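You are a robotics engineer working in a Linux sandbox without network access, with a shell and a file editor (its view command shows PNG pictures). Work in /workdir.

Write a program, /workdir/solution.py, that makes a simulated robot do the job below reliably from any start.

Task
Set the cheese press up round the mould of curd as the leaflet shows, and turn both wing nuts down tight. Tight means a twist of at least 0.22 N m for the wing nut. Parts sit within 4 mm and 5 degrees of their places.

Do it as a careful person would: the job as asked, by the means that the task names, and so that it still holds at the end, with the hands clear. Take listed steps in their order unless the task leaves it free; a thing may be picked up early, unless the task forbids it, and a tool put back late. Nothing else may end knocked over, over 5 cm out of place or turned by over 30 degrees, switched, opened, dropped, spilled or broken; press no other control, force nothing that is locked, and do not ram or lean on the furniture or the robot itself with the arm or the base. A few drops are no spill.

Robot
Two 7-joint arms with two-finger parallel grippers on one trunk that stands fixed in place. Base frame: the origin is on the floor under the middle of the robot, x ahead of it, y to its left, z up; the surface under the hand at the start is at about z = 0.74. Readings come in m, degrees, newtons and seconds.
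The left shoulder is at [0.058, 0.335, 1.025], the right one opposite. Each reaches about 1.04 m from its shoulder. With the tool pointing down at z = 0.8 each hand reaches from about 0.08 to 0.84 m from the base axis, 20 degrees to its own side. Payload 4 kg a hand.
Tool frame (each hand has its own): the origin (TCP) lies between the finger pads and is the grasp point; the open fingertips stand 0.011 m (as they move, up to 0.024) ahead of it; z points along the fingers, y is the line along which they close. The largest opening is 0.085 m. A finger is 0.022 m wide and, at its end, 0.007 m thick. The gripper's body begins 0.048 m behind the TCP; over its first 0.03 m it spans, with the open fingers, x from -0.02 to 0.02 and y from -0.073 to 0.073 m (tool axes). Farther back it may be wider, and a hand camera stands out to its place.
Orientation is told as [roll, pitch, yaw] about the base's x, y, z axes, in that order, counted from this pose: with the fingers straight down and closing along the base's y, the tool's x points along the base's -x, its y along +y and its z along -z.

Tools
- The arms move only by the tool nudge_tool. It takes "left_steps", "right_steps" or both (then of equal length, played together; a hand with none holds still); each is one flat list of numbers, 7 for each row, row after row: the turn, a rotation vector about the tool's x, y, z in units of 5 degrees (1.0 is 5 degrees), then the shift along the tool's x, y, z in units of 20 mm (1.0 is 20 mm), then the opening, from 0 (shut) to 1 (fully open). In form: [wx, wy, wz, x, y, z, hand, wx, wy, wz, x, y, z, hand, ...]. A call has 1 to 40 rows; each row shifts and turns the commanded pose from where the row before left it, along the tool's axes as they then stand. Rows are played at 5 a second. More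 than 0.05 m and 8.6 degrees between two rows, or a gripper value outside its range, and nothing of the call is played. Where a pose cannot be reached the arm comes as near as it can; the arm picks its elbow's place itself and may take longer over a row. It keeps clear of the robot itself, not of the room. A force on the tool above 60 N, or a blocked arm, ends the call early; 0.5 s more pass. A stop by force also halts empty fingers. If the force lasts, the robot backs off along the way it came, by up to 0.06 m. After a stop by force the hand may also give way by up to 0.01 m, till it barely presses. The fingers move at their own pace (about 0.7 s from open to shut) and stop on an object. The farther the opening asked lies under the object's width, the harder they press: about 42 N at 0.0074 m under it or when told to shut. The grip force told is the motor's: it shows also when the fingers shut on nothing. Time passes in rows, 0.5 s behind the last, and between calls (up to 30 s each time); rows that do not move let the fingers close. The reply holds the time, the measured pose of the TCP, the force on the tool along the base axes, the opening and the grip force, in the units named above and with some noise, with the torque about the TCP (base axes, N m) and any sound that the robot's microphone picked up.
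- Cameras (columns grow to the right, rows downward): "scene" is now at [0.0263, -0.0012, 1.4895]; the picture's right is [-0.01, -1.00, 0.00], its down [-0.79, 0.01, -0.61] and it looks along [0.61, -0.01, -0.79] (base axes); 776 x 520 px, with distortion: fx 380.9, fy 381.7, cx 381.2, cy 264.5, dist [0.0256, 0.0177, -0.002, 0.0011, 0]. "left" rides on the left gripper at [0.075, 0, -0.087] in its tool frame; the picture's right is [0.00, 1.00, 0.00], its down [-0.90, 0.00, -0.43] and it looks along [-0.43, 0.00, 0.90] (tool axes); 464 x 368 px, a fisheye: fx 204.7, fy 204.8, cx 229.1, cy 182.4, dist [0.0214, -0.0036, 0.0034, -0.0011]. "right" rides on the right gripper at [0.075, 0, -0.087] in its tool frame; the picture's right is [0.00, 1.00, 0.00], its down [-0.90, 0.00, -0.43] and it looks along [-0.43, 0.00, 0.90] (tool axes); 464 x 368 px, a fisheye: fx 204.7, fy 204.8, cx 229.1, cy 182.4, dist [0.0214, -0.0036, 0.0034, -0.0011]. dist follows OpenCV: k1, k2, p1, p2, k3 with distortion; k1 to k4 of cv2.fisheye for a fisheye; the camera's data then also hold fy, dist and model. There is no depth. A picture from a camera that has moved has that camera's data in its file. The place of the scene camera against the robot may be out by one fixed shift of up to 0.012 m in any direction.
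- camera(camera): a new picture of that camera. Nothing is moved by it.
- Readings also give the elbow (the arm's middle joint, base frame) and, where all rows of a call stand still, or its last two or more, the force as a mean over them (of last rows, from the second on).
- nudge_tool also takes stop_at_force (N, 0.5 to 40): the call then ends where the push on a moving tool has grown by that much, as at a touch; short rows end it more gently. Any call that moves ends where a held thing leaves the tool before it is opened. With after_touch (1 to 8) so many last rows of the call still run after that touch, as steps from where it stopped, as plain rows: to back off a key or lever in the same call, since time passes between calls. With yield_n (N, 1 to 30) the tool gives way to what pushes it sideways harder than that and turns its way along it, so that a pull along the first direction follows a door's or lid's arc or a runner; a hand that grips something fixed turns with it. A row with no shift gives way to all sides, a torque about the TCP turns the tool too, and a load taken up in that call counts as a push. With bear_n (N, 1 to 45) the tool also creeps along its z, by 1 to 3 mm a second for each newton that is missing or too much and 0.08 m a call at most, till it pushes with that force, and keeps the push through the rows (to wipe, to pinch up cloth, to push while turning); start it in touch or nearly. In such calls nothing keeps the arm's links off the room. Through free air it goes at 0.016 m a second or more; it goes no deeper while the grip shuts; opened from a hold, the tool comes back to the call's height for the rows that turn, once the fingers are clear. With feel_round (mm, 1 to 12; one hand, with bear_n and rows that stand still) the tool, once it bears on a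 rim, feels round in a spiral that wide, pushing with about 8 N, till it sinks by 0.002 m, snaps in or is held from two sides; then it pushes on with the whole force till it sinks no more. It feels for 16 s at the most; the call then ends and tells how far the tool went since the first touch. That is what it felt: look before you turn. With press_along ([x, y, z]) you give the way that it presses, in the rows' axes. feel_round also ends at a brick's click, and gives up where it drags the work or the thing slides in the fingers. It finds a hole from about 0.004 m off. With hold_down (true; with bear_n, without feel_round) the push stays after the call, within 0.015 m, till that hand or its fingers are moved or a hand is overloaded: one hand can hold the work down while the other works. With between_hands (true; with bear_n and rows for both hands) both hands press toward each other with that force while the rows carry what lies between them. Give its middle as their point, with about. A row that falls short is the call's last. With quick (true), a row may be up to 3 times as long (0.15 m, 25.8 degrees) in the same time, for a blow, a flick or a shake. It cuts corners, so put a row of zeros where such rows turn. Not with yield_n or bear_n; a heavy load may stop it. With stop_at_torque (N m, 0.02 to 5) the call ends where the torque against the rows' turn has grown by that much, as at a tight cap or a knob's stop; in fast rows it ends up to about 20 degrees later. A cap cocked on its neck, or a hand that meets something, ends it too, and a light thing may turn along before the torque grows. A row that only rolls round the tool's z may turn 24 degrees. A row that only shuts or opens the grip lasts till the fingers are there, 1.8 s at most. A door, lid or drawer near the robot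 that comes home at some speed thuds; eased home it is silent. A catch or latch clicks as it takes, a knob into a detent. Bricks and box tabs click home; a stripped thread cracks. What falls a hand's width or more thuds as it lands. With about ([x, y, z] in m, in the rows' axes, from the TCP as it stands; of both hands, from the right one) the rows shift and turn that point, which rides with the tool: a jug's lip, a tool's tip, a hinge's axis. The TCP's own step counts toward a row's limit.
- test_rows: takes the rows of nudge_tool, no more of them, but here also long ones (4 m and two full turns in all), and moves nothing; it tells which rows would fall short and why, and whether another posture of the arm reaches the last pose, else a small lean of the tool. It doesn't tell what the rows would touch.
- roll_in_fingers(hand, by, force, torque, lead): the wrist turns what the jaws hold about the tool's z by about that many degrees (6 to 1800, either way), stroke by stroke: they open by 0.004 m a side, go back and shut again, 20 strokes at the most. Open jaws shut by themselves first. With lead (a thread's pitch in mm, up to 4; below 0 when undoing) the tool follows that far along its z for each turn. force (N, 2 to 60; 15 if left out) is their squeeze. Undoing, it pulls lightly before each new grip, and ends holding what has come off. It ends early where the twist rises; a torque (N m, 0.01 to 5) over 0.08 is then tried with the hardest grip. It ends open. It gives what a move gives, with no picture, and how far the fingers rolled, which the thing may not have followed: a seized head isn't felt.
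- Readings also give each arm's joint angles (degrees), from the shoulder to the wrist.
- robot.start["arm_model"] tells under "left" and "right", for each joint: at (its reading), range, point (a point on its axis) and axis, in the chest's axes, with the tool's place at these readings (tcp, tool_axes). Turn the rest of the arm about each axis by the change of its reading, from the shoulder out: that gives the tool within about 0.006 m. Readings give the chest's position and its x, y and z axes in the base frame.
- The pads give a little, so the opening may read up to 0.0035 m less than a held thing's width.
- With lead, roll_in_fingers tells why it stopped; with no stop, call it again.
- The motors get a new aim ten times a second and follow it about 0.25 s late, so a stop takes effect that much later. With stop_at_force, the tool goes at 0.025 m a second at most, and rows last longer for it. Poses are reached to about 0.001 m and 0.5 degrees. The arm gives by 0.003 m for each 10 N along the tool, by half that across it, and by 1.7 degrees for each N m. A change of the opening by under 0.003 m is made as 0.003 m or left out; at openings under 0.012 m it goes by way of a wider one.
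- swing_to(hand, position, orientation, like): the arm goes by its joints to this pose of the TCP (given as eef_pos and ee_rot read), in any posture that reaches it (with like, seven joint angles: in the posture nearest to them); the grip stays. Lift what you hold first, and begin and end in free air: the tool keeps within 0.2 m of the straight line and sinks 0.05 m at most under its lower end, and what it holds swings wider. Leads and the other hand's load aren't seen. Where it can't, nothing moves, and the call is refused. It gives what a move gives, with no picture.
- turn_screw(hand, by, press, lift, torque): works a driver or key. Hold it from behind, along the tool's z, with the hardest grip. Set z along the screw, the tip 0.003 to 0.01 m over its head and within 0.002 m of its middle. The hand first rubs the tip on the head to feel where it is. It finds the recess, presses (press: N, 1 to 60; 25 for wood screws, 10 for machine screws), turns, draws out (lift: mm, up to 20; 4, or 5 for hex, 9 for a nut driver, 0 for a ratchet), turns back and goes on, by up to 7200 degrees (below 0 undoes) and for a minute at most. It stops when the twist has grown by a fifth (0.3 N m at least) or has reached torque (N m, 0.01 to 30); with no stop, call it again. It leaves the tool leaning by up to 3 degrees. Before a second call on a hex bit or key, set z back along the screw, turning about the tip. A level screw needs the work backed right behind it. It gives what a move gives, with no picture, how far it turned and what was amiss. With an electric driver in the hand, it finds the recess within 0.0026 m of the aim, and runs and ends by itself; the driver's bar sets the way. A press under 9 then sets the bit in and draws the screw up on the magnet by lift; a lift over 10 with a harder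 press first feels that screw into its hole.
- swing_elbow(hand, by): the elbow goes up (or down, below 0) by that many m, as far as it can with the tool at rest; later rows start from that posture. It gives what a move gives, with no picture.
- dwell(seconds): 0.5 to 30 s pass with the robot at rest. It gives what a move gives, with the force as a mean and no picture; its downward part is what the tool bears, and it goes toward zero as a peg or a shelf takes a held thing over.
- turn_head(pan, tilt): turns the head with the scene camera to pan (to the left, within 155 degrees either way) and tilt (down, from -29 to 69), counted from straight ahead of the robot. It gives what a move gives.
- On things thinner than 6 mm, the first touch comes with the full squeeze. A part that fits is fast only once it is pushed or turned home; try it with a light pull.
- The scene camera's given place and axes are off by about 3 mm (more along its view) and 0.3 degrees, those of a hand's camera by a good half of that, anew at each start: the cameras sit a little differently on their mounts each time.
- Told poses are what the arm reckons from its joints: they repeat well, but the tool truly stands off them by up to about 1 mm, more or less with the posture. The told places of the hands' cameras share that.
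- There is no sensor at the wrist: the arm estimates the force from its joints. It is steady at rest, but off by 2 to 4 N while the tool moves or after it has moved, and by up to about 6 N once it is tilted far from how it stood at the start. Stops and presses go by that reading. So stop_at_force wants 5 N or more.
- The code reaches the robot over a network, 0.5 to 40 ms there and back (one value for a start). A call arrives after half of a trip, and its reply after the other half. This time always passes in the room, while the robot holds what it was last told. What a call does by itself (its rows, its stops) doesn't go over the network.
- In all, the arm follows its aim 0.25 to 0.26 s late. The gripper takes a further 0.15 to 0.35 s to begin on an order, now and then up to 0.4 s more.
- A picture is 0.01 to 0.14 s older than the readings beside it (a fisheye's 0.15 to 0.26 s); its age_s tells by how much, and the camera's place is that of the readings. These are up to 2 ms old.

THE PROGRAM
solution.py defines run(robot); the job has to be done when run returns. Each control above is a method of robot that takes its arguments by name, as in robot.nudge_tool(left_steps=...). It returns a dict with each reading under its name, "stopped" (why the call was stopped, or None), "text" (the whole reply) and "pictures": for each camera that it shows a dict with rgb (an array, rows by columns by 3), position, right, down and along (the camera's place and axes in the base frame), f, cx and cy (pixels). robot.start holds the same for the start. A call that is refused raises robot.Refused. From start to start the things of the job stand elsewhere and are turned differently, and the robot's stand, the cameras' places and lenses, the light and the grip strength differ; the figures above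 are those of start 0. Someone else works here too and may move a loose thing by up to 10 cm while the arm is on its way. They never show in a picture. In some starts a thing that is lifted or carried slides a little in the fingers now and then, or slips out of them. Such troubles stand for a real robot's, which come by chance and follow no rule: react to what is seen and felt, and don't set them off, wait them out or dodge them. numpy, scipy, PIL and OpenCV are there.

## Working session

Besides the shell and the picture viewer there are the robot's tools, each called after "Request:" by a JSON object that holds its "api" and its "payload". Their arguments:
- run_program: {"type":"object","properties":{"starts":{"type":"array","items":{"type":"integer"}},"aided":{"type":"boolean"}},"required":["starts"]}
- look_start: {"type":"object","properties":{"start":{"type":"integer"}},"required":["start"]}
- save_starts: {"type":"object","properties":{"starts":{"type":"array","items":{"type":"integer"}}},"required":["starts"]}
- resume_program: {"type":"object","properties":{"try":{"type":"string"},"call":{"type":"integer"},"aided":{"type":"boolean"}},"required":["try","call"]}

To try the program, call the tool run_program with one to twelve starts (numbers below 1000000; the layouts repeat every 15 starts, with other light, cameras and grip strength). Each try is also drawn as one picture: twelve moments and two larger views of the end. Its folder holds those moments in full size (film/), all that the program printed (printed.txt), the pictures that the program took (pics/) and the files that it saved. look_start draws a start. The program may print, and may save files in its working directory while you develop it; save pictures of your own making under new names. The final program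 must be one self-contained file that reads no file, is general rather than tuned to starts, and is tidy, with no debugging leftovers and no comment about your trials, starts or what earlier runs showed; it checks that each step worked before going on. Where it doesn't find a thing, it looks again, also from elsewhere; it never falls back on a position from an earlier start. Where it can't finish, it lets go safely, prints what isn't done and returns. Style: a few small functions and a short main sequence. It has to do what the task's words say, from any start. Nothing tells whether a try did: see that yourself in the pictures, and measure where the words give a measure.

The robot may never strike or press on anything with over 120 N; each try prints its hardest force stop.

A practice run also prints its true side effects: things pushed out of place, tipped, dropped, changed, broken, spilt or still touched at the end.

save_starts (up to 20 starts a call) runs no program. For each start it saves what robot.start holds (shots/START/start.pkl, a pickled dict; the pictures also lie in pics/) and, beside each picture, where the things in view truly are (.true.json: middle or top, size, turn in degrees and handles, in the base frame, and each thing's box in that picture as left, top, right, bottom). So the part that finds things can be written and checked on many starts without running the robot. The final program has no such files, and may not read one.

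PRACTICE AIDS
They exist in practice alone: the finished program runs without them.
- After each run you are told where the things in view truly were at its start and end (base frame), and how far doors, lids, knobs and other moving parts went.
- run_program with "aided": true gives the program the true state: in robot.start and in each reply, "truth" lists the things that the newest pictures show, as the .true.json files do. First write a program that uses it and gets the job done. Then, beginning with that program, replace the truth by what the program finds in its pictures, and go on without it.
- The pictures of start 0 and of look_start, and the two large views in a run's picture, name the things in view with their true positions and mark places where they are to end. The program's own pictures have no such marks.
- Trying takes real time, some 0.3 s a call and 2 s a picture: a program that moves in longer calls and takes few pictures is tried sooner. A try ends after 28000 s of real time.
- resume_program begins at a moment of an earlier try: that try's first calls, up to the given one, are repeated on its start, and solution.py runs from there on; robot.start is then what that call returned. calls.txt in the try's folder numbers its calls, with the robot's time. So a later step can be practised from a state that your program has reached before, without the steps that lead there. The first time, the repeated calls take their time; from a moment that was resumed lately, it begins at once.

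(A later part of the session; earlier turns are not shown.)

```bash
cd /workdir && cat src/a_head.py src/b_arm.py src/c0_outline.py src/c_parts.py
```

```text
"""Sets the cheese press up round the mould and turns both wing nuts down tight."""
from contextlib import suppress
from copy import copy
from dataclasses import dataclass, replace
from functools import cached_property
from itertools import product

import cv2
import numpy as np
from scipy import ndimage
from scipy.optimize import least_squares
from scipy.spatial.transform import Rotation

TABLE = 0.74
BOARD = TABLE + 0.030
ROD_TIP = TABLE + 0.196
ROD_SPAN = 0.088
TRAVEL = TABLE + 0.29
LOW_WAYS = TABLE + np.array([0.055, 0.09, 0.15])
SIDE_ROOM = 0.62
UP = np.array([0.0, 0.0, 1.0])


class Trouble(Exception):
    """A step did not work, and may be tried again."""


class Lost(Exception):
    """The job cannot be finished."""


# ---------------------------------------------------------------- geometry

def unit(v):
    return v / np.linalg.norm(v, axis=-1, keepdims=True)


def wrap(degrees):
    return (degrees + 180) % 360 - 180


def level(azimuth):
    a = np.radians(azimuth)
    return np.stack([np.cos(a), np.sin(a), 0 * a], -1)


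def azimuth_of(v):
    return np.degrees(np.arctan2(v[1], v[0]))


def pose(position=(0, 0, 0), yaw=0.0, pitch=0.0):
    cy, sy, cp, sp = (f(np.radians(a)) for a in (yaw, pitch) for f in (np.cos, np.sin))
    return np.array([[cy * cp, -sy, cy * sp, position[0]],
                     [sy * cp, cy, sy * sp, position[1]],
                     [-sp, 0, cp, position[2]],
                     [0, 0, 0, 1]])


def tool_pose(position, heading, tilt):
    """The fingers point down and lean by tilt towards heading; they close level, across it."""
    return pose(position, heading + 180, tilt + 180)


def shifted(frame, by):
    return pose(by) @ frame


def moved(frame, change):
    """A frame shifted and turned by six numbers, in its own axes."""
    step = pose(change[:3])
    step[:3, :3] = Rotation.from_rotvec(change[3:]).as_matrix()
    return frame @ step


def apply(frame, points):
    return np.asarray(points) @ frame[:3, :3].T + frame[:3, 3]


def fingertip(opening):
    """How far the fingertips stand ahead of the TCP."""
    return np.sqrt(0.0575 ** 2 - (opening / 2 - 0.0055) ** 2) - 0.033


# ---------------------------------------------------------------- arms

UPPER_ARM, FOREARM, HAND = 0.4208, 0.3144, 0.3095
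DOWN = np.diag([-1.0, 1.0, -1.0])
OPEN = 0.085
SWIVELS = np.radians(np.arange(-60, 61, 10))


def euler_zyz(m):
    return np.degrees([np.arctan2(m[:, 1, 2], m[:, 0, 2]), np.arccos(np.clip(m[:, 2, 2], -1, 1)),
                       np.arctan2(m[:, 2, 1], -m[:, 2, 0])]).T


def beyond(value, limit, scale):
    return (np.maximum(value - limit, 0) / scale) ** 2


class Arm:
    """One arm: its kinematics, its last readings and the pose that it was last told."""

    def __init__(self, robot, name):
        self.robot, self.name = robot, name
        self.side = 1 if name == 'left' else -1
        self.shoulder = np.array([0.058, 0.335 * self.side, 1.025])
        self.read(robot.start)
        self.aim, self.opening, self.parked = self.pose, OPEN, False
        self.mount_error = mount_error_of(robot.start['pictures'][name], self.pose)

    def read(self, reply):
        self.reply = reply
        self.pose = pose(reply[self.name + '_eef_pos'])
        self.pose[:3, :3] = Rotation.from_euler('xyz', reply[self.name + '_ee_rot'], degrees=True).as_matrix() @ DOWN
        self.joints = np.array(reply[self.name + '_joint angles'])
        self.width = reply[self.name + '_grip_width']
        self.force = np.array(reply[self.name + '_force'])
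        self.moment = np.array(reply[self.name + '_moment'])
        if reply['stopped'] or 'out of reach' in reply['text']:
            self.aim = self.pose
        return reply['stopped']

    def wrist(self, tool):
        return tool[:3, 3] - HAND * tool[:3, 2] - self.shoulder

    def postures(self, tool):
        """Joint angles and elbow places, one for each swivel of the elbow."""
        wrist = self.wrist(tool)
        reach = np.clip(np.linalg.norm(wrist), 0.2, UPPER_ARM + FOREARM - 0.001)
        out = unit(wrist)
        up = unit(UP - out * out[2])
        along = (reach ** 2 + UPPER_ARM ** 2 - FOREARM ** 2) / (2 * reach)
        elbow = along * out + np.sqrt(UPPER_ARM ** 2 - along ** 2) * (
            np.outer(np.cos(SWIVELS), up) + np.outer(np.sin(SWIVELS), self.side * np.cross(up, out)))
        upper, fore = unit(elbow), unit(reach * out - elbow)
        hinge = unit(np.cross(upper, fore))
        first, second = (np.stack([np.cross(hinge, link), hinge, link], -1) for link in (upper, fore))
        bend = np.degrees(np.arccos(np.sum(upper * fore, -1)))
        hand = second.transpose(0, 2, 1) @ tool[:3, :3] @ np.diag([-1, -1, 1])
        signs = [-self.side, 1, self.side, 1, self.side, 1, self.side]
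        return np.column_stack([euler_zyz(first), bend, euler_zyz(hand)]) * signs, elbow + self.shoulder

    def best_posture(self, tool):
        """The easiest posture for a tool pose, and how awkward it is (0 is easy)."""
        j, elbow = self.postures(tool)
        cost = ((SWIVELS / 0.52) ** 2 + beyond(35, j[:, 5], 10) + beyond(j[:, 5], 100, 5)
                + beyond(abs(j[:, 6]), 110, 15) + beyond(abs(j[:, 4]), 100, 15) + beyond(15, j[:, 1], 8)
                + beyond(j[:, 3], 125, 5) + beyond(abs(j[:, 0]), 80, 20)
                + beyond(elbow[:, 1] * self.side, 0.42, 0.03) + beyond(-tool[1, 3] * self.side, 0.15, 0.03)
                + beyond(np.linalg.norm(self.wrist(tool)), 0.70, 0.008))
        return j[cost.argmin()], cost.min()

    def forward(self, j):
        s = self.side
        upper = Rotation.from_euler('ZYZ', [-s * j[0], j[1], s * j[2]], degrees=True)
        fore = upper * Rotation.from_euler('y', j[3], degrees=True)
        hand = fore * Rotation.from_euler('ZYZ', [s * j[4], j[5], s * j[6] + 180], degrees=True)
        links = UPPER_ARM * upper.apply(UP) + FOREARM * fore.apply(UP) + HAND * hand.apply(UP)
        return moved(pose(self.shoulder + links), np.r_[0, 0, 0, hand.as_rotvec()])

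    def lifted(self, tool, height=TRAVEL):
        """The tool raised to a height, set upright and drawn in as far as the wrist and the arm's reach need."""
        tool = shifted(tool, UP * max(0.0, height - tool[2, 3]))
        while abs(tool[2, 0]) > 0.1 and self.best_posture(tool)[0][5] > 108:
            tool = tool @ pose(pitch=-3 * np.sign(tool[2, 0]))
        while np.linalg.norm(self.wrist(tool)) > 0.71:
            tool = shifted(tool, -0.005 * level(azimuth_of(self.wrist(tool))))
        return tool

    def coordinates(self, tool):
        """Position, heading and tilt, the heading counted on from the line of the arm."""
        line = azimuth_of(tool[:3, 3] - self.shoulder)
        heading = line + wrap(azimuth_of(tool[:3, 1]) + 90 - line)
        return np.r_[tool[:3, 3], heading, np.degrees(np.arctan2(tool[:3, 2] @ level(heading), -tool[2, 2]))]

    def route(self, start, end, height, depth=4):
        """Splits a joint move between two (coordinates, joints) until it stays near the straight line."""
        middle, joints = (start[0] + end[0]) / 2, (start[1] + end[1]) / 2
        tool = self.lifted(tool_pose(middle[:3], *middle[3:]), height)
        off = self.forward(joints) - tool
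        leeway = (height - TABLE) / 5
        if not depth or (np.linalg.norm(off[:, 3]) < leeway and off[2, 3] > -0.015 and np.linalg.norm(off[2, :3]) < 0.11):
            return [end]
        j = self.postures(tool)[0]
        j = np.vstack([j, wrap(j * [1, -1, 1, 1, 1, 1, 1] + [180, 0, 180, 0, 0, 0, 0])])
        j = np.vstack([j, wrap(j * [1, 1, 1, 1, 1, -1, 1] + [0, 0, 0, 0, 180, 0, 180])])
        cost = np.sum((j - joints) ** 2, 1) + 1e5 * ((abs(j[:, 5]) > 115) | (abs(j).max(1) > 173))
        half = np.r_[tool[:3, 3], middle[3:]], j[cost.argmin()]
        return self.route(start, half, height, depth - 1) + self.route(half, end, height, depth - 1)

    def swing(self, tool, joints):
        turn = Rotation.from_matrix(tool[:3, :3] @ DOWN).as_euler('xyz', degrees=True)
        try:
            reply = self.robot.swing_to(hand=self.name, position=tool[:3, 3].tolist(), orientation=turn.tolist(),
                                        like=joints.tolist())
        except self.robot.Refused:
            return self.move(tool)
        self.aim = tool
        if self.read(reply):
            raise Trouble(f'the {self.name} arm was stopped on its way')

    def rise(self, height=TRAVEL):
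        """Goes straight up to a height, slowly at first."""
        if self.aim[2, 3] < min(ROD_TIP + 0.03, height - 0.02):
            self.move(shifted(self.aim, UP * 0.04), step=0.015)
        if self.aim[2, 3] < height - 0.02:
            self.move(self.lifted(self.aim, height))

    def passes(self, stops, obstacles):
        """Whether the hand stays clear on its way through some (coordinates, joints)."""
        joints = [self.joints] + [joints for _, joints in stops]
        tools = [self.forward(j) for a, b in zip(joints, joints[1:]) for j in np.linspace(a, b, 6)]
        return all(tool[2, 3] > TABLE + 0.035 and crowding(tool, 0.06, obstacles) < 0.1 for tool in tools)

    def travel(self, tool, obstacles=None):
        """Goes up, over and down to a pose: at travel height, or as low as given obstacles allow."""
        self.parked = False
        for height in [TRAVEL] if obstacles is None else [*LOW_WAYS, TRAVEL]:
            self.rise(height)
            over = self.lifted(tool, height)
            start = self.coordinates(self.aim), self.joints
            stops = self.route(start, (self.coordinates(over), self.best_posture(over)[0]), height)
            if height == TRAVEL or self.passes(stops, obstacles):
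                break
        for place, joints in stops:
            self.swing(tool_pose(place[:3], *place[3:]), joints)
        self.move(tool, step=0.025)

    def park(self):
        if not self.parked:
            self.travel(tool_pose([0.36, 0.42 * self.side, TRAVEL], 15 * self.side, 0))
            self.parked = True

    def play(self, rows, **stops):
        steps = {self.name + '_steps': [float(v) for row in rows for v in [*row, self.opening / OPEN]]}
        return self.read(self.robot.nudge_tool(**steps, **stops))

    def move(self, tool, step=0.04, **stops):
        """Goes straight to a pose. Tells whether it was stopped, which is trouble unless a stop was asked for."""
        axes, shift = self.aim[:3, :3], tool[:3, 3] - self.aim[:3, 3]
        spin = Rotation.from_matrix(axes.T @ tool[:3, :3]).as_rotvec(degrees=True)
        count = int(np.clip(np.ceil(max(np.linalg.norm(shift) / step, np.linalg.norm(spin) / 8)), 1, 40))
        turned = Rotation.from_rotvec(np.outer(np.arange(count) / count, spin), degrees=True)
        self.aim = tool
        stopped = self.play([np.r_[spin / 5, s / 0.02] / count for s in turned.inv().apply(axes.T @ shift)], **stops)
        if stopped and not stops:
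            raise Trouble(f'the {self.name} arm was {stopped}')
        return stopped

    def roll(self, degrees, step, **stops):
        """Turns about the tool's z; tells whether it was stopped."""
        count = int(np.clip(np.ceil(abs(degrees) / step), 1, 40))
        self.aim = self.aim @ pose(yaw=degrees)
        return self.play([[0, 0, degrees / count / 5, 0, 0, 0]] * count, **stops)

    def settle(self, tool):
        """Goes to a pose and takes out what the joints leave over."""
        self.move(tool, step=0.015)
        for _ in range(3):
            shift = tool[:3, 3] - self.pose[:3, 3]
            turn = Rotation.from_matrix(self.pose[:3, :3].T @ tool[:3, :3]).as_rotvec()
            if np.linalg.norm(shift[:2]) < 0.0003 and np.linalg.norm(turn) < 0.004:
                break
            self.move(shifted(moved(self.aim, np.r_[0, 0, 0, 0.8 * turn]), 0.8 * shift))

    def lower(self, height):
        """Goes gently down to a height or to a touch, which it feels for twice. Gives how far short it ends."""
        end, touch = shifted(self.aim, UP * (height - self.pose[2, 3])), np.inf
        while self.move(end, step=0.002, stop_at_force=6) and self.pose[2, 3] < touch - 0.002:
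            touch = self.pose[2, 3]
        return self.pose[2, 3] - height

    def feel_round(self):
        """Bears down lightly and feels round in a small spiral, until what is held sinks."""
        self.play(np.zeros((2, 6)), bear_n=9, feel_round=3, press_along=(-self.pose[2, :3]).tolist())
        self.aim = self.pose

    def grip(self, opening):
        self.opening = opening
        self.play([np.zeros(6)])

    def has(self, kind):
        return self.opening == 0 and max(0.001, kind.width - 0.004) < self.width < kind.width + 0.004

    def is_empty(self):
        if self.opening == 0:
            self.grip(0)
        return self.opening > 0 or self.width < 0.0015

    def rest(self):
        self.read(self.robot.dwell(seconds=0.6))

    def look(self):
        self.rest()
        view = View(self.robot.camera(camera=self.name)['pictures'][self.name], self.pose, self.mount_error)
        view.hide_hand(self.width)
        return view


# ---------------------------------------------------------------- outlines
# An outline is an array of points, each with its tangent and the way that the surface beside it faces.

def ring(radius, z, outward=0.0, upward=1.0, x=0.0):
    out = level(np.linspace(0, 360, int(20 + 1200 * radius), endpoint=False))
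    return np.stack([radius * out + [x, 0, z], np.cross(UP, out), outward * out + upward * UP], 1)


def path(corners, z, step=0.001, foot=False):
    """Straight edges from corner to corner, anticlockwise."""
    rows = []
    for a, b in zip(corners, corners[1:]):
        a, b = np.array([*a, z]), np.array([*b, z])
        count = int(np.ceil(np.linalg.norm(b - a) / step))
        face = np.cross(unit(b - a), UP) - 0.15 * UP if foot else UP
        rows += [(a + (b - a) * (k + 0.5) / count, unit(b - a), face) for k in range(count)]
    return np.array(rows)


def line(start, end, face, count):
    start, end = np.array(start), np.array(end)
    return np.array([(point, unit(end - start), face) for point in np.linspace(start, end, count + 2)[1:-1]])


def rectangle(x, y, z, step, foot=False):
    return path([(x, y), (-x, y), (-x, -y), (x, -y), (x, y)], z, step, foot)


def drum(radius, height, *rings):
    return np.vstack([ring(radius, height), ring(radius, 0, 1, -0.0015 / height), *rings])


def cup(radius, inner, height):
    """Only those edges of a thin wall that stand against something else."""
    return np.vstack([ring(radius, height, -1, 0.0015 / height), ring(inner, height, 1, 0),
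                      ring(radius, 0, 1, -0.0015 / height)])


def bar(width, height):
    return np.vstack([rectangle(0.1079, width / 2, height, 0.004), rectangle(0.1079, width / 2, 0, 0.004, foot=True),
                      ring(0.0051, height, x=ROD_SPAN), ring(0.0051, height, x=-ROD_SPAN)])


def mirrored(outline, signs):
    return np.vstack([outline, outline * signs])


def carried(outline, frame):
    outline = outline @ frame[:3, :3].T
    outline[:, 0] += frame[:3, 3]
    return outline


WING = np.array([(-7.2, 8.3), (-5, 16), (4, 20.5), (11, 19), (11, 12.5), (1.5, 8.3)]) / 1000
LYING_NUT_OUTLINE = mirrored(np.vstack([path(WING, 0.0103), path([(-0.011, 0.008), (-0.011, 0)], 0.014),
                                        path([(0.0005, 0.007), (0.0005, 0)], 0.014)]), [1, -1, 1])
NUT_FOOT = carried(np.vstack([ring(0.008, 0), ring(0.0045, 0)]), pose([-0.011, 0, 0], 0, -90))
TIPPED_NUT_OUTLINE = carried(np.vstack([mirrored(path(WING, 0.002), [1, -1, 1]), NUT_FOOT]), pose(UP * 0.0074, 0, 33))
WING_EDGES = np.vstack([line((0.0083, 0.0018, 0.0125), (0.0125, 0.0018, 0.022), (-1, 0, 0.45), 6),
                        line((0.0125, 0.0018, 0.022), (0.019, 0.0018, 0.022), UP, 7),
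                        line((0.019, 0.0018, 0.022), (0.0205, 0.0018, 0.015), (1, 0, 0.2), 3),
                        line((0.019, 0, 0.022), (0.019, 0.0018, 0.022), UP, 2)])
NUT_OUTLINE = np.vstack([ring(0.0077, 0.0115), ring(0.0046, 0.0115), ring(0.0044, 0, -1, 0.05),
                         mirrored(mirrored(WING_EDGES, [1, -1, 1]), [-1, 1, 1])])
COLLAR_OUTLINE = drum(0.0106, 0.009, ring(0.0046, 0, -1, 0.05), ring(0.0049, 0.009, 1, -0.05))
SPRING_OUTLINE = drum(0.009, 0.031, ring(0.0059, 0.031), ring(0.0059, 0.002, -1, -0.05))
LYING_SPRING_OUTLINE = np.vstack([rectangle(0.016, 0.009, 0.009, 0.0015),
                                  *(line((x, -0.006, 0.017), (x, 0.006, 0.017), UP, 6) for x in np.arange(-5, 6) * 0.0027)])
DISH_OUTLINE = np.vstack([ring(0.0638, 0.020), ring(0.0606, 0.020)])
BOARD_OUTLINE = rectangle(0.1145, 0.0795, BOARD - TABLE - 0.002, 0.004)
PAD_EDGES = np.array([[(9, 43, 11.4), (-11, 43, 11.4)], [(-11, 43, 10.4), (-11, 43, -21.6)],
                      [(11, 44, 9.4), (11, 44, -22.6)], [(11, 49.6, -0.6), (11, 49.6, -22.6)],
                      [(11, 44, -26.4), (11, 49.6, -26.4)], [(11, 43, 8), (11, 49.6, 8)]]) / 1000
OPEN_PADS_OUTLINE = mirrored(np.vstack([line(*edge, -UP, 16) for edge in PAD_EDGES]), [1, -1, 1])


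# ---------------------------------------------------------------- parts and plans

@dataclass(eq=False)
class Kind:
    """A sort of part. Its frame lies in the middle of its foot, x along its length."""
    name: str
    outline: np.ndarray
    radius: float
    height: float
    tint: tuple = None          # log red/green, log green/blue and log brightness, against the table; None is steel
    count: int = 1
    length: float = 0.0         # half the length of a part that is not round
    symmetry: int = 15          # a turn by so many degrees changes nothing
    seat: float = 0.0           # the height of its foot in the finished press
    entry: float = ROD_TIP      # the height at which its foot would strike something if it came down amiss
    width: float = 0.0          # what the fingers close on
    bite: float = 0.0012        # the height of the fingertips over its foot
    gap: float = 0.020          # how much wider the fingers open
    grips: tuple = ((0, 0),)
    tilts: tuple = (25, 12, 37, 48)
    least: float = 0.38         # the least score of a true sighting
    stood: np.ndarray = None    # for a part on its side: its frame when it has been stood up on the origin


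@dataclass(eq=False)
class Part:
    kind: Kind
    frame: np.ndarray
    score: float = 1.0

    @property
    def place(self):
        return self.frame[:3, 3]


def on_side(kind):
    """A round part that has fallen over."""
    half, radius = kind.height / 2, kind.radius
    return Kind(kind.name, rectangle(half, radius, radius, 0.0015), max(half, radius), 2 * radius, symmetry=180,
                width=kind.width, bite=0.0015, tilts=(-30, -38, 0, 25, 40),
                stood=pose([0, 0, max(half, 0.011)], 0, -90) @ pose([0, 0, -radius]))


BASE = Kind('press base', BOARD_OUTLINE, 0.080, 0.030, (0.26, 0.30, 0.45), length=0.115, symmetry=180, least=0.33)
ROD = Kind('rod', ring(0.0032, ROD_TIP - TABLE), 0.005, ROD_TIP - TABLE)
DISH = Kind('whey dish', DISH_OUTLINE, 0.064, 0.020, (-0.51, -0.48, -0.1),
            seat=BOARD, entry=BOARD + 0.012, width=0.003, bite=0.009, gap=0.013,
            grips=((0, 0.0622), (0, -0.0622)), tilts=(15, 28, 40))
MOULD = Kind('cheese mould', cup(0.0482, 0.0455, 0.060), 0.048, 0.060, (0.07, 0.18, 0.6),
             seat=BOARD + 0.004, entry=BOARD + 0.020, width=0.003, bite=0.042, gap=0.016,
             grips=((0, 0.0467), (0, -0.0467)), tilts=(15, 28, 40))
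DISC = Kind('pressing disc', drum(0.0442, 0.008, ring(0.0093, 0.031)), 0.044, 0.031, (0.17, 0.68, 0.5),
            seat=BOARD + 0.038, entry=BOARD + 0.064, width=0.020, bite=0.013)
BLOCK = Kind('pusher block', drum(0.0205, 0.036), 0.021, 0.036, (0.97, 0.24, -0.5),
             seat=BOARD + 0.048, entry=BOARD + 0.069, width=0.041, bite=0.012)
WOOD_BAR = Kind('wooden bar', bar(0.0336, 0.018), 0.017, 0.018, (0.32, 0.19, -0.25), length=0.108, symmetry=180,
                seat=BOARD + 0.084, width=0.034, bite=0.003, tilts=(20, 10), least=0.32)
SPRING = Kind('spring', SPRING_OUTLINE, 0.0095, 0.032, (-0.54, 0.49, -0.85), count=2,
              seat=BOARD + 0.102, width=0.019, bite=0.012, least=0.3)
METAL_BAR = Kind('metal bar', bar(0.0273, 0.010), 0.014, 0.010, length=0.108, symmetry=180,
                 seat=BOARD + 0.134, width=0.028, tilts=(20, 10, 30))
COLLAR = Kind('brass collar', COLLAR_OUTLINE, 0.0105, 0.009, (0.27, 0.7, -0.3), count=2,
              seat=BOARD + 0.144, width=0.021)
NUT = Kind('wing nut', NUT_OUTLINE, 0.0083, 0.022, count=2, length=0.021, symmetry=180,
           seat=BOARD + 0.160, width=0.0166, bite=0.002, tilts=(20, 10, 30))
ORDER = [DISH, MOULD, DISC, BLOCK, WOOD_BAR, SPRING, METAL_BAR, COLLAR, NUT]
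LYING_NUT = replace(on_side(NUT), outline=LYING_NUT_OUTLINE, radius=0.021, symmetry=360, width=0.042,
                    bite=-0.0012, gap=0.016, grips=((0.003, 0),))
LYING = {SPRING: [replace(on_side(SPRING), outline=LYING_SPRING_OUTLINE)], COLLAR: [on_side(COLLAR)],
         NUT: [LYING_NUT, replace(LYING_NUT, outline=TIPPED_NUT_OUTLINE)]}

CAMERA = [0.075, 0, -0.087]
FINGER = np.array([[0.006, 0.004, -0.005, 0.005], [-0.006, 0.004, -0.005, 0.005],
                   [0.0, 0.009, -0.025, 0.012], [0.0, 0.018, -0.050, 0.015]])
BODY = np.array([[0, 0.05, -0.068, 0.022], [0, -0.05, -0.068, 0.022], [0, 0, -0.07, 0.024], [0, 0, -0.11, 0.042],
                 [0, 0, -0.16, 0.047], [0, 0, -0.21, 0.047], [0, 0, -0.26, 0.047], [0, 0, -0.31, 0.05],
                 [0.075, 0, -0.10, 0.026], [0.05, 0.025, -0.165, 0.03], [0.05, -0.025, -0.165, 0.03]])


def hold_at(point, heading, tilt, width):
    """The tool over a point, with the fingers' lowest corner at the point's height."""
    tool, lean = tool_pose([0, 0, 0], heading, tilt), np.sin(np.radians(tilt))
    end = apply(tool, [-0.014 * lean, 0, fingertip(width)])
    return shifted(tool, point + UP * (0.011 - 0.014 * abs(lean)) * abs(lean) - end)


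def holds(kind):
    """The ways to hold a part, as tool poses in its frame; the favoured ones come first."""
    leans = [(0, tilt) for tilt in kind.tilts]
    if kind.stood is not None:
        leans = [(180, 60), (180, 52)] + leans + [(180, tilt) for tilt in (0, 25, 40)]
    return [(hold_at(np.array([*grip, kind.bite]), heading, tilt, kind.width), 0.4 * rank + 20 * abs(grip[0]))
            for rank, (heading, tilt) in enumerate(leans) for grip in kind.grips]


def spins(frame, step):
    return [frame @ pose(yaw=yaw) for yaw in range(0, 360, step)]


def posts(part):
    """A part as upright cylinders: rows of x, y, radius, top."""
    kind = part.kind
    end = max(kind.length - kind.radius, 0)
    return [[*apply(part.frame, [x, 0, 0])[:2], kind.radius, part.place[2] + kind.height]
            for x in np.linspace(-end, end, 1 + 2 * int(end / 0.012))]


def bulk(part):
    """Points whose hull holds a part."""
    points = part.kind.outline[:, 0]
    return apply(part.frame, np.vstack([points, points * [1, 1, 0]]))


def lookout(kind, goal, hold):
    """The tool's pose for the last look at a part's place; for a rod, with the camera over its tip."""
    ahead, aside = apply(hold, CAMERA)[0], (0, 0)
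    if kind.length > 0.05:
        aside = ROD_SPAN - ahead, np.copysign(kind.radius + 0.011, -goal[0, 1])
    elif kind.entry == ROD_TIP:
        aside = -max(ahead, kind.radius + 0.018, kind.length + 0.014), 0
    return goal @ pose([*aside, kind.entry + 0.012 - kind.seat]) @ hold


def hover(tool):
    """From where the hand's camera sees what the tool is about to take."""
    return shifted(tool @ pose([0, 0, -0.04]), UP * 0.04)


def crowding(tool, opening, obstacles):
    """How near the hand comes to the obstacles and the table (0 is well clear)."""
    finger = FINGER + [0, opening / 2, fingertip(opening), 0]
    balls = np.vstack([BODY, finger, finger * [1, -1, 1, 1]])
    centres = apply(tool, balls[:, :3])
    aside = np.linalg.norm(centres[:, None, :2] - obstacles[:, :2], axis=-1) - obstacles[:, 2]
    clear = np.hypot(np.maximum(aside, 0), np.maximum(centres[:, 2:] - obstacles[:, 3], 0)).min(1)
    clear[:len(BODY)] = np.minimum(clear, centres[:, 2] - TABLE)[:len(BODY)]
    return beyond(0.014, clear - balls[:, 3], 0.004).sum()


def overlook(arms, place, obstacles):
    """The arm and its tool's pose for a look straight down on a place."""
    choices = [(arm, hover(tool_pose(place + UP * 0.02, heading, 25))) for arm in arms for heading in range(0, 360, 30)]
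    return min(choices, key=lambda c: crowding(c[1], OPEN, obstacles) + c[0].best_posture(c[1])[1])


@dataclass
class Plan:
    """How a part is moved: the hold is the tool's pose in the part's frame."""
    cost: float
    kind: Kind
    arm: Arm
    hold: np.ndarray
    source: np.ndarray
    goal: np.ndarray


def plan_move(arms, part, goals, obstacles):
    """Chooses the arm, the hold and the turn of the part at both ends."""
    kind = part.kind

    def easiest(arm, hold, frames, opening):
        def cost(frame):
            others = obstacles[(np.linalg.norm(obstacles[:, :2] - frame[:2, 3], axis=1) > 0.006)
                               & (obstacles[:, 3] > frame[2, 3] + 0.002)]
            before = lookout(kind, frame, hold) if frame[2, 3] > BOARD - 0.001 else shifted(frame @ hold, UP * 0.03)
            return max(crowding(tool, opening, others) + arm.best_posture(tool)[1] for tool in (frame @ hold, before))
        return min(((cost(frame), frame) for frame in frames), key=lambda c: c[0])

    plans = []
    for arm in arms:
        for hold, liking in holds(kind):
            take, source = easiest(arm, hold, spins(part.frame, kind.symmetry), kind.width + kind.gap)
            if take < min([300] + [plan.cost for plan in plans]):
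                put, goal = easiest(arm, hold, goals, kind.width + 0.008)
                plans.append(Plan(liking + take + put, kind, arm, hold, source, goal))
    return min(plans, key=lambda plan: plan.cost, default=None)
```

```bash
cd /workdir && cat src/d_view.py src/e_find.py src/f_bench.py
```

```text
# ---------------------------------------------------------------- pictures

class View:
    """A picture with its camera's model, corrected for the error of its mount."""

    def __init__(self, picture, tool=None, mount_error=None):
        self.picture, self.tool = picture, tool
        self.rgb = picture['rgb'].astype(np.float32)
        self.clear = np.ones(self.rgb.shape[:2], np.float32)
        self.mount(mount_error)

    def hide(self, points):
        """Leaves out the part of the picture that a convex thing covers."""
        blot(self.clear, self.project(points), 1)

    def without(self, parts):
        view = copy(self)
        view.clear = self.clear.copy()
        for part in parts:
            view.hide(bulk(part))
        return view

    def hide_hand(self, opening):
        y, z = opening / 2, fingertip(opening)
        pad = [(y + 0.001, z), (y + 0.008, z), (y + 0.014, z - 0.012), (y + 0.016, z - 0.04), (y + 0.001, z - 0.04)]
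        link = [(y + 0.002, z - 0.038), (y + 0.016, z - 0.032), (y + 0.03, z - 0.045), (0.07, -0.085), (0.006, -0.085)]
        body = [(0.0, -0.05), (0.04, -0.05), (0.06, -0.1), (0.0, -0.1)]
        for side in (1, -1):
            for half, corners in ((0.011, pad), (0.015, link), (0.018, body)):
                self.hide(apply(self.tool, [(x, side * y, z) for x in (-half, half) for y, z in corners]))
        rows, columns = np.indices(self.clear.shape)
        self.clear[np.hypot(columns - self.picture['cx'], rows - self.picture['cy']) > 1.07 * self.picture['f']] = 0

    def mount(self, error):
        left, _, right = np.linalg.svd([self.picture[axis] for axis in ('right', 'down', 'along')])
        self.axes, self.centre = left @ right, np.array(self.picture['position'])
        if error is not None:
            self.centre = self.centre + self.tool[:3, :3] @ error[:3]
            self.axes = Rotation.from_rotvec(self.tool[:3, :3] @ error[3:]).apply(self.axes)
        return self

    def project(self, points):
        p = self.picture
        x, y, z = np.moveaxis((points - self.centre) @ self.axes.T, -1, 0)
        if p['model'] == 'fisheye':
            radius = np.hypot(x, y) + 1e-12
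            angle = np.arctan2(radius, z)
            scale = angle * np.polyval([*p['dist'][::-1], 1], angle ** 2) / radius
            u, v = x * scale, y * scale
        else:
            k1, k2, p1, p2, k3 = p['dist']
            x, y = x / np.maximum(z, 1e-3), y / np.maximum(z, 1e-3)
            r2 = x * x + y * y
            scale = np.polyval([k3, k2, k1, 1], np.minimum(r2, 3))
            u = x * scale + 2 * p1 * x * y + p2 * (r2 + 2 * x * x)
            v = y * scale + 2 * p2 * x * y + p1 * (r2 + 2 * y * y)
        return np.stack([u * p['f'] + p['cx'], v * p['fy'] + p['cy']], -1) - 0.5

    @cached_property
    def edges(self):
        """The colour gradients' tensor at twice the picture's size, on a scale that ignores the exposure."""
        image = cv2.resize(np.sqrt(self.rgb + 8), None, fx=2, fy=2, interpolation=cv2.INTER_CUBIC)
        image = cv2.GaussianBlur(image / np.sqrt(np.percentile(self.rgb, 70) + 8), (0, 0), 1.2)
        gx, gy = (cv2.Sobel(image, cv2.CV_32F, *d, scale=0.25) for d in ((1, 0), (0, 1)))
        return np.stack([(gx * gx).mean(-1), (gx * gy).mean(-1), (gy * gy).mean(-1)], -1)

    def edge_strength(self, pixels, normals):
        """How sharply the picture changes along the normals, less what it does across them."""
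        xx, xy, yy = np.moveaxis(sample(self.edges, 2 * pixels + 0.5), -1, 0)
        along = xx * normals[..., 0] ** 2 + 2 * xy * normals[..., 0] * normals[..., 1] + yy * normals[..., 1] ** 2
        return np.maximum(np.sqrt(np.abs(along)) - np.sqrt(np.abs(xx + yy - along)), 0) * sample(self.clear, pixels)

    def trace(self, outline, frame):
        """The points of an outline that face the camera, and their normals in the picture."""
        points = apply(frame, outline[:, 0])
        tangents, faces = (outline[:, k] @ frame[:3, :3].T for k in (1, 2))
        shown = np.sum(faces * (self.centre - points), 1) > 0
        along = self.project(points + 1e-4 * tangents) - self.project(points)
        return outline[shown, 0], unit(along[shown, ::-1] * [1, -1])

    def match(self, outline, frame, shifts=np.zeros((1, 3))):
        """How well an outline lies on the picture's edges (0 to 1), for each of some small shifts."""
        points, normals = self.trace(outline, frame)
        pixels = self.project(apply(frame, points) + 1e-4 * np.eye(4, 3)[:, None])
        pixels = np.float32(pixels[3] + np.tensordot(shifts, (pixels[:3] - pixels[3]) / 1e-4, 1))
        strength = self.edge_strength(pixels, np.float32(normals))
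        seen = np.maximum(sample(self.clear, pixels).sum(1), 0.2 * len(points))
        return np.sum(strength / (strength + 0.04), 1) / seen

    def shows(self, outline, frame):
        """The share of an outline that is in plain view."""
        return sample(self.clear, self.project(apply(frame, outline[None, :, 0]))).mean()

    def nearest_edges(self, outline, frame, reach):
        """For the points of an outline: the edge found within reach pixels, and its weight."""
        points, normals = self.trace(outline, frame)
        pixels, steps = self.project(apply(frame, points)), np.arange(-reach, reach + 0.01, 0.125)
        strength = self.edge_strength(pixels[:, None] + steps[:, None] * normals[:, None], normals[:, None])
        peaks = np.zeros_like(strength)
        peaks[:, 1:-1] = strength[:, 1:-1] * (strength[:, 1:-1] >= np.maximum(strength[:, 2:], strength[:, :-2]))
        best = (peaks * np.exp(-(steps / reach) ** 2)).argmax(1)
        height = peaks[np.arange(len(best)), best]
        return points, normals, pixels + steps[best, None] * normals, height / (height + 0.04)


def sample(image, pixels):
    pixels = np.clip(pixels, -9, 9999).astype(np.float32)
    return cv2.remap(image, pixels[..., 0], pixels[..., 1], cv2.INTER_LINEAR)


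def blot(image, points, margin):
    hull = cv2.convexHull(np.int32(np.round(points)))
    cv2.fillConvexPoly(image, hull, 0.0)
    cv2.polylines(image, [hull], True, 0.0, 2 * margin)


def adjust(scene, doubt, start):
    """Least squares on edges. scene(x) gives a view, an outline and its frame; doubt is the usual size of each x."""
    doubt = np.array(doubt, float)
    x = np.divide(start, doubt, out=0 * doubt, where=doubt > 0)
    for reach in (2.0, 1.4, 1.0):
        view, outline, frame = scene(x * doubt)
        points, normals, edges, weights = view.nearest_edges(outline, frame, reach)

        def misfit(x):
            view, _, frame = scene(x * doubt)
            errors = weights * np.sum((view.project(apply(frame, points)) - edges) * normals, 1) / (0.2 * reach)
            return np.r_[softened(errors) / 2, 2 * softened(x / 2)]

        x = least_squares(misfit, x, max_nfev=15).x
    return x * doubt


def softened(errors):
    return np.sign(errors) * np.sqrt(np.log1p(errors ** 2))


def fit(view, outline, frame, reach, doubt, turns=((0, 0, 0),)):
    """Lays an outline on the picture: within reach of a frame along its axes, and near one of some turns of it."""
    pixel = np.linalg.norm(frame[:3, 3] - view.centre) / view.picture['f']
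    grids = [np.arange(-int(far / step), int(far / step) + 1) * step for far, step in zip(reach, (pixel, pixel, 0.0015))]
    shifts = np.stack(np.meshgrid(*grids), -1).reshape(-1, 3)
    changes = np.array([[*shift, *turn] for turn in np.radians(turns) for shift in shifts])
    matches = np.concatenate([view.match(outline, moved(frame, [0, 0, 0, *turn]), shifts @ frame[:3, :3].T)
                              for turn in np.radians(turns)])
    unlikely = np.sum(softened(changes / (np.array(doubt) + 1e-9) / 2) ** 2, 1)
    start = changes[(matches - 0.02 * unlikely).argmax()]
    frame = moved(frame, adjust(lambda x: (view, outline, moved(frame, x)), doubt, start))
    return frame, view.match(outline, frame)[0]


def fit_flat(view, part, reach, yaws=(0,)):
    """Fits a part that stands level at a known height."""
    doubt = [reach / 2, reach / 2, 0, 0, 0, np.radians(np.ptp(yaws))]
    return fit(view, part.kind.outline, part.frame, (reach, reach, 0), doubt, [(0, 0, yaw) for yaw in yaws])


def fit_held(view, kind, hold):
    """Fits a part in the fingers, where it may have slid, swung or drooped."""
    grip = apply(hold, [0, 0, 0.016])
    outline = kind.outline - [grip, [0, 0, 0], [0, 0, 0]]
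    droops = (-4, -2, 0, 2, 4) if abs(grip[1]) > 0.02 else (0,)
    yaws = (-10, -5, 0, 5, 10) if kind is NUT else (0,)
    doubt = [0.0015, 0.0004, 0.0006, 0.006 * len(droops), 0.012, 0.008 * len(yaws) * (kind.length > 0)]
    frame, match = fit(view, outline, view.tool @ np.linalg.inv(hold) @ pose(grip), (0.008, 0.001, 0.008), doubt,
                       list(product(droops, (-9, -6, -3, 0, 3, 6, 9), yaws)))
    return frame @ pose(-grip), match


def mount_error_of(picture, tool):
    """How far a hand's camera sits off its told place, from where it sees the open finger pads."""
    view = View(picture, tool)
    shifts = np.mgrid[-5:5.1:0.5, -5:5.1:0.5, -7:7.1:1].reshape(3, -1).T / 1000
    rough = np.r_[-shifts[view.match(OPEN_PADS_OUTLINE, tool, shifts @ tool[:3, :3].T).argmax()], 0, 0, 0]
    return rough + adjust(lambda x: (view.mount(rough + x), OPEN_PADS_OUTLINE, tool), [0.002] * 6, np.zeros(6))


# ---------------------------------------------------------------- finding things

CELL = 0.0025
CELLS = np.stack(np.meshgrid(np.arange(0.2, 1.2, CELL), np.arange(-0.75, 0.75, CELL), [TABLE], indexing='ij'), -1)[:, :, 0]


def likeness(tint, nominal):
    """How like a nominal tint the tints are (0 to 1); they may well be paler or deeper."""
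    hue, spread = np.array(nominal[:2]), 0.05 + 0.25 * np.hypot(*nominal[:2])
    depth = np.clip(tint[..., :2] @ hue / (hue @ hue), 0.75, 1.25)
    off = (np.sum((tint[..., :2] - depth[..., None] * hue) ** 2, -1) / spread ** 2
           + ((tint[..., 2] - nominal[2]) / (0.3 + 2.2 * spread)) ** 2)
    return 1 / (1 + off ** 2)


def commonest(colours):
    """The middle of those colours that share the commonest hue."""
    logs = np.log(colours[::len(colours) // 500 + 1])
    alike = np.linalg.norm(np.diff(logs)[:, None] - np.diff(logs), axis=-1) < 0.06
    return np.exp(np.median(logs[alike[alike.sum(1).argmax()]], 0))


def blurred(image, metres):
    return cv2.GaussianBlur(np.float32(image), (0, 0), metres / CELL)


def mean_under(shape, image):
    return cv2.filter2D(np.float32(image), -1, np.float32(shape / shape.sum()), borderType=cv2.BORDER_CONSTANT)


class Chart:
    """What a view shows of the table, laid out flat, in colours measured against the table's own."""

    def __init__(self, view, table, known):
        self.view = view
        near = np.linalg.norm(CELLS[..., :2] - view.centre[:2], axis=-1) < 1.7 * (view.centre[2] - TABLE)
        window = ndimage.find_objects(near.astype(int))[0]
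        self.cells = CELLS[window]
        self.seen = np.float32(near[window] & (sample(view.clear, view.project(self.cells)) > 0.9))
        for part in known:
            self.claim(part)
        self.table_colour = commonest(self.colours(0)[(self.seen > 0) & table[window]])
        self.flat = self.tint(0.005)
        self.bare = (np.linalg.norm(self.flat[..., :2], axis=-1) < 0.1) & (abs(self.flat[..., 2] + 0.3) < 0.75)

    def colours(self, height):
        return blurred(sample(self.view.rgb, self.view.project(self.cells + UP * height)), 0.0015) + 6

    def tint(self, height):
        r, g, b = np.moveaxis(np.log(self.colours(height) / self.table_colour), -1, 0)
        return np.dstack([r - g, g - b, (r + g + b) / 3])

    def claim(self, part):
        """Leaves out as much of the table as a known part covers."""
        rays = bulk(part) - self.view.centre
        ends = self.view.centre + rays * ((TABLE + 0.005 - self.view.centre[2]) / np.minimum(rays[:, 2:], -0.02))
        blot(self.seen, (ends - self.cells[0, 0])[:, 1::-1] / CELL, 3)

    def tall_things(self, base):
        """Large bright things behind the press, such as the leaflet, as posts that rise away from their edges."""
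        offset = self.cells - base[:3, 3]
        covered = ~self.bare & (self.flat[..., 2] > -0.6) & (self.seen > 0) & (offset[..., 0] > 0.08)
        depth = ndimage.distance_transform_edt(ndimage.binary_fill_holes(blurred(covered, 0.008) > 0.45)) * CELL
        depth *= ndimage.maximum_filter(depth, 25) > 0.02
        chosen = ((depth > 0) & (depth < 0.12) & (abs(offset[..., 1]) < SIDE_ROOM))[::6, ::6]
        places, depth = self.cells[::6, ::6][chosen], depth[::6, ::6][chosen]
        return np.column_stack([places[:, :2], 0.008 + 0 * depth, np.minimum(TABLE + 0.04 + 4 * depth, TABLE + 0.27)])

    def spots(self, kind):
        """The likeliest places for a kind: its colour within its shape, and bare table all round."""
        if kind.tint:
            alike, plain = likeness(self.tint(kind.height / 2), kind.tint), self.bare
        else:
            contrast = blurred(np.hypot(*np.gradient(self.flat[..., 2])) * self.seen, 0.005)
            grey = np.linalg.norm(blurred(self.flat, 0.004)[..., :2] - 0.04, axis=-1) < 0.12
            alike, plain = grey * np.clip(contrast / 0.05 - 0.3, 0, 1), self.bare & (contrast < 0.05)
        alike, plain = alike * self.seen, np.where(self.seen, plain, 0.7)
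        long = kind.length > 0.05
        radius, margin = kind.radius if long or kind.tint else 0.016, 0.012 + 0.5 * kind.height
        reach = int((np.hypot(kind.length, radius) + margin) / CELL) + 4
        x, y = np.mgrid[-reach:reach + 1, -reach:reach + 1] * CELL
        yaws, scores = np.arange(0, 180, 6 if long else 180), []
        for c, s, _ in level(yaws):
            out = (np.maximum(abs(c * x + s * y) - kind.length, abs(c * y - s * x) - radius) if long
                   else np.hypot(x, y) - radius)
            scores.append(mean_under(out < 0, alike) * mean_under(abs(out - margin) < 0.005, plain))
        score, turn = np.max(scores, 0), np.argmax(scores, 0)
        smooth = blurred(score, kind.height / 4)
        peaks = np.argwhere((smooth == ndimage.maximum_filter(smooth, 21)) & (score > 0.15))
        found = [Part(kind, pose(self.cells[i, j], yaws[turn[i, j]]), score[i, j]) for i, j in peaks]
        return sorted(found, key=lambda part: -part.score)[:2]

    def examine(self, spot):
        """Lays the outline on a spot; the score then tells of both colour and shape."""
        parts = []
        for part in ways_to_lie(spot):
            kind = part.kind
            yaws = np.arange(-9, 10, 1.5) if kind.length > 0.05 else np.arange(0, max(kind.symmetry - 15, 1), 10)
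            frame, match = fit_flat(self.view, part, 0.009 + kind.height / 5 + kind.length / 7, yaws)
            in_view = min(1, self.view.shows(kind.outline, frame) / 0.6)
            parts.append(Part(kind, frame, part.score * match * in_view * np.sqrt(spot.score)))
        return max(parts, key=lambda part: part.score)


def ways_to_lie(spot):
    """How a part may lie on a spot: as it should, on its side, or for a bar with one end propped up."""
    kind = spot.kind
    ways = [Part(way, spot.frame) for way in (kind, *LYING.get(kind, ()))]
    if kind in (WOOD_BAR, METAL_BAR):
        ways += [Part(kind, spot.frame @ pose(UP * kind.length * np.sin(np.radians(abs(pitch))), 0, pitch), 0.85)
                 for pitch in (-13, -9, -5, 5, 9, 13)]
    return ways


def find(charts, kind, expected=None):
    """The best sighting of a kind, or None. One that lies where it is expected counts for more."""
    parts = [chart.examine(spot) for chart in charts for spot in chart.spots(kind)]
    for part in parts:
        part.score += 0.15 * bool(expected and np.linalg.norm(part.place - expected.place) < 0.015)
    return max((part for part in parts if part.score > kind.least), key=lambda part: part.score, default=None)


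# ---------------------------------------------------------------- what is known of the table

VANTAGES = [(-0.09, 0.23), (-0.05, 0.38), (0.03, 0.12), (-0.15, 0.08)]


class Bench:
    """The press, the loose parts and whatever else stands there. Placed parts are kept in the base's frame."""

    def __init__(self, robot):
        self.robot = robot
        self.arms = [Arm(robot, 'left'), Arm(robot, 'right')]
        self.base, self.in_hand, self.stale = None, None, False
        self.loose, self.placed, self.clutter = [], [], np.zeros((0, 4))

    def make_way(self, working=None):
        for arm in self.arms:
            if arm is not working:
                arm.park()

    def rods(self):
        return [Part(ROD, self.base @ pose([x, 0, 0])) for x in (ROD_SPAN, -ROD_SPAN)]

    def stack(self):
        return [Part(part.kind, self.base @ part.frame) for part in self.placed]

    def obstacles(self, leaving=None):
        parts = [Part(BASE, self.base), *self.rods(), *self.stack(), *self.loose]
        corners = [[*apply(self.base, [sx * x, sy * y, 0])[:2], radius, top] for sx in (1, -1) for sy in (1, -1)
                   for x, y, radius, top in ((0.095, 0.06, 0.024, BOARD), (0.049, 0.049, 0.003, DISH.entry))]
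        walls = [[x, self.base[1, 3] + side * (SIDE_ROOM + 0.1), 0.1, 2.0]
                 for x in np.arange(0.2, 1.1, 0.05) for side in (1, -1)]
        return np.vstack([*(posts(part) for part in parts if part is not leaving), corners, walls, self.clutter])

    def chart(self, view, known=()):
        middle = [0.6, 0] if self.base is None else self.base[:2, 3]
        return Chart(view, (abs(CELLS[..., :2] - middle) < [0.2, 0.5]).all(-1), known)

    def press(self):
        return [Part(BASE, self.base), *self.rods(), *self.stack()]

    def find_base(self, views):
        """Searches for the base; of its two like ends, keeps the one that it was known by."""
        found = find([self.chart(view) for view in views], BASE)
        if found:
            end = [0, 1, 0, 0] if self.base is None else self.base[:, 0]
            self.base = max(spins(found.frame, 180), key=lambda frame: frame[:, 0] @ end)
        return found

    def sight_base(self, view):
        """Corrects the base's place, if enough of it is in view; gives the correction."""
        view, before = view.without(self.stack()), self.base
        if view.shows(BASE.outline, before) > 0.25:
            frame, match = fit_flat(view, Part(BASE, before), 0.007, np.arange(-3, 3.1))
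            if match < 0.45:
                self.stale = True
                raise Trouble('the base is not where it was')
            self.base = frame
        return self.base @ np.linalg.inv(before)

    def survey(self, vantage):
        """Finds the base and all loose parts, with the head's camera and both hands'."""
        for arm in self.arms:
            arm.opening = OPEN
        self.make_way()
        scene = View(self.robot.camera(camera='scene')['pictures']['scene'])
        rough = self.find_base([scene])
        middle = [0.6, 0] if self.base is None else self.base[:2, 3]
        views = []
        for arm in self.arms:
            place = [middle[0] + vantage[0], middle[1] + vantage[1] * arm.side, TRAVEL + 0.02]
            arm.travel(arm.lifted(tool_pose(place, 0, 25)))
            views.append(arm.look())
            arm.park()
        exact = self.find_base(views)
        if self.base is None:
            return
        if rough and exact:
            scene.centre = scene.centre + exact.place - rough.place
        charts = [self.chart(view, self.press()) for view in (scene, *views)]
        self.loose, self.stale = [], False
        for kind in ORDER:
            for _ in range(kind.count - sum(part.kind is kind for part in self.placed)):
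                part = find(charts, kind)
                if part:
                    self.loose.append(part)
                    for chart in charts:
                        chart.claim(part)
        self.clutter = charts[0].tall_things(self.base)

    def locate(self, kind):
        """A loose part of a kind; surveys the table from one vantage after another until there is one."""
        for vantage in [*VANTAGES, None]:
            parts = [part for part in self.loose if part.kind.name == kind.name]
            if parts:
                return max(parts, key=lambda part: part.score)
            if vantage:
                self.survey(vantage)
        raise Lost(f'no {kind.name} is to be seen')

    def find_again(self, part, kind, view):
        """Looks for a part from close by, and notes where it is now."""
        self.loose.remove(part)
        seen = find([self.chart(view, self.press() + self.loose)], kind, part)
        if seen:
            self.loose.append(seen)
        return seen

    def seats(self, kind):
        """The frames in which a part may next be set on the press."""
        free = [x for x in ((ROD_SPAN, -ROD_SPAN) if kind.count == 2 else (0,))
                if not any(part.kind is kind and part.place[0] * x > 0 for part in self.placed)]
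        return [frame for x in free
                for frame in spins(self.base @ pose([x, 0, kind.seat - TABLE]), 180 if kind.length > 0.05 else 15)]

    def plan(self, part):
        """Plans a part's way to the press. One on its side is first stood up, or laid where that can be done."""
        obstacles, stood = self.obstacles(part), part.kind.stood
        if stood is None:
            plan = plan_move(self.arms, part, self.seats(part.kind), obstacles)
        else:
            plan = plan_move(self.arms, part, [frame @ stood for frame in spins(pose(part.place), 15)], obstacles)
            if not plan or plan.cost > 25:
                plan = plan_move(self.arms, part, self.handy_places(obstacles), obstacles)
        if not plan or plan.cost > 300:
            self.loose.remove(part)
            raise Trouble(f'the {part.kind.name} is out of reach')
        return plan

    def handy_places(self, obstacles):
        """Free places beside the press, turned towards the nearer shoulder."""
        places = [self.base[:3, 3] + [x, y, 0] for x in (0.06, 0.0, -0.06) for y in (0.25, 0.32, -0.25, -0.32)]
        return [pose(place, azimuth_of(self.arms[int(place[1] < 0)].shoulder - place)) for place in places
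                if min(np.linalg.norm(obstacles[:, :2] - place[:2], axis=1) - obstacles[:, 2]) > 0.06]
```

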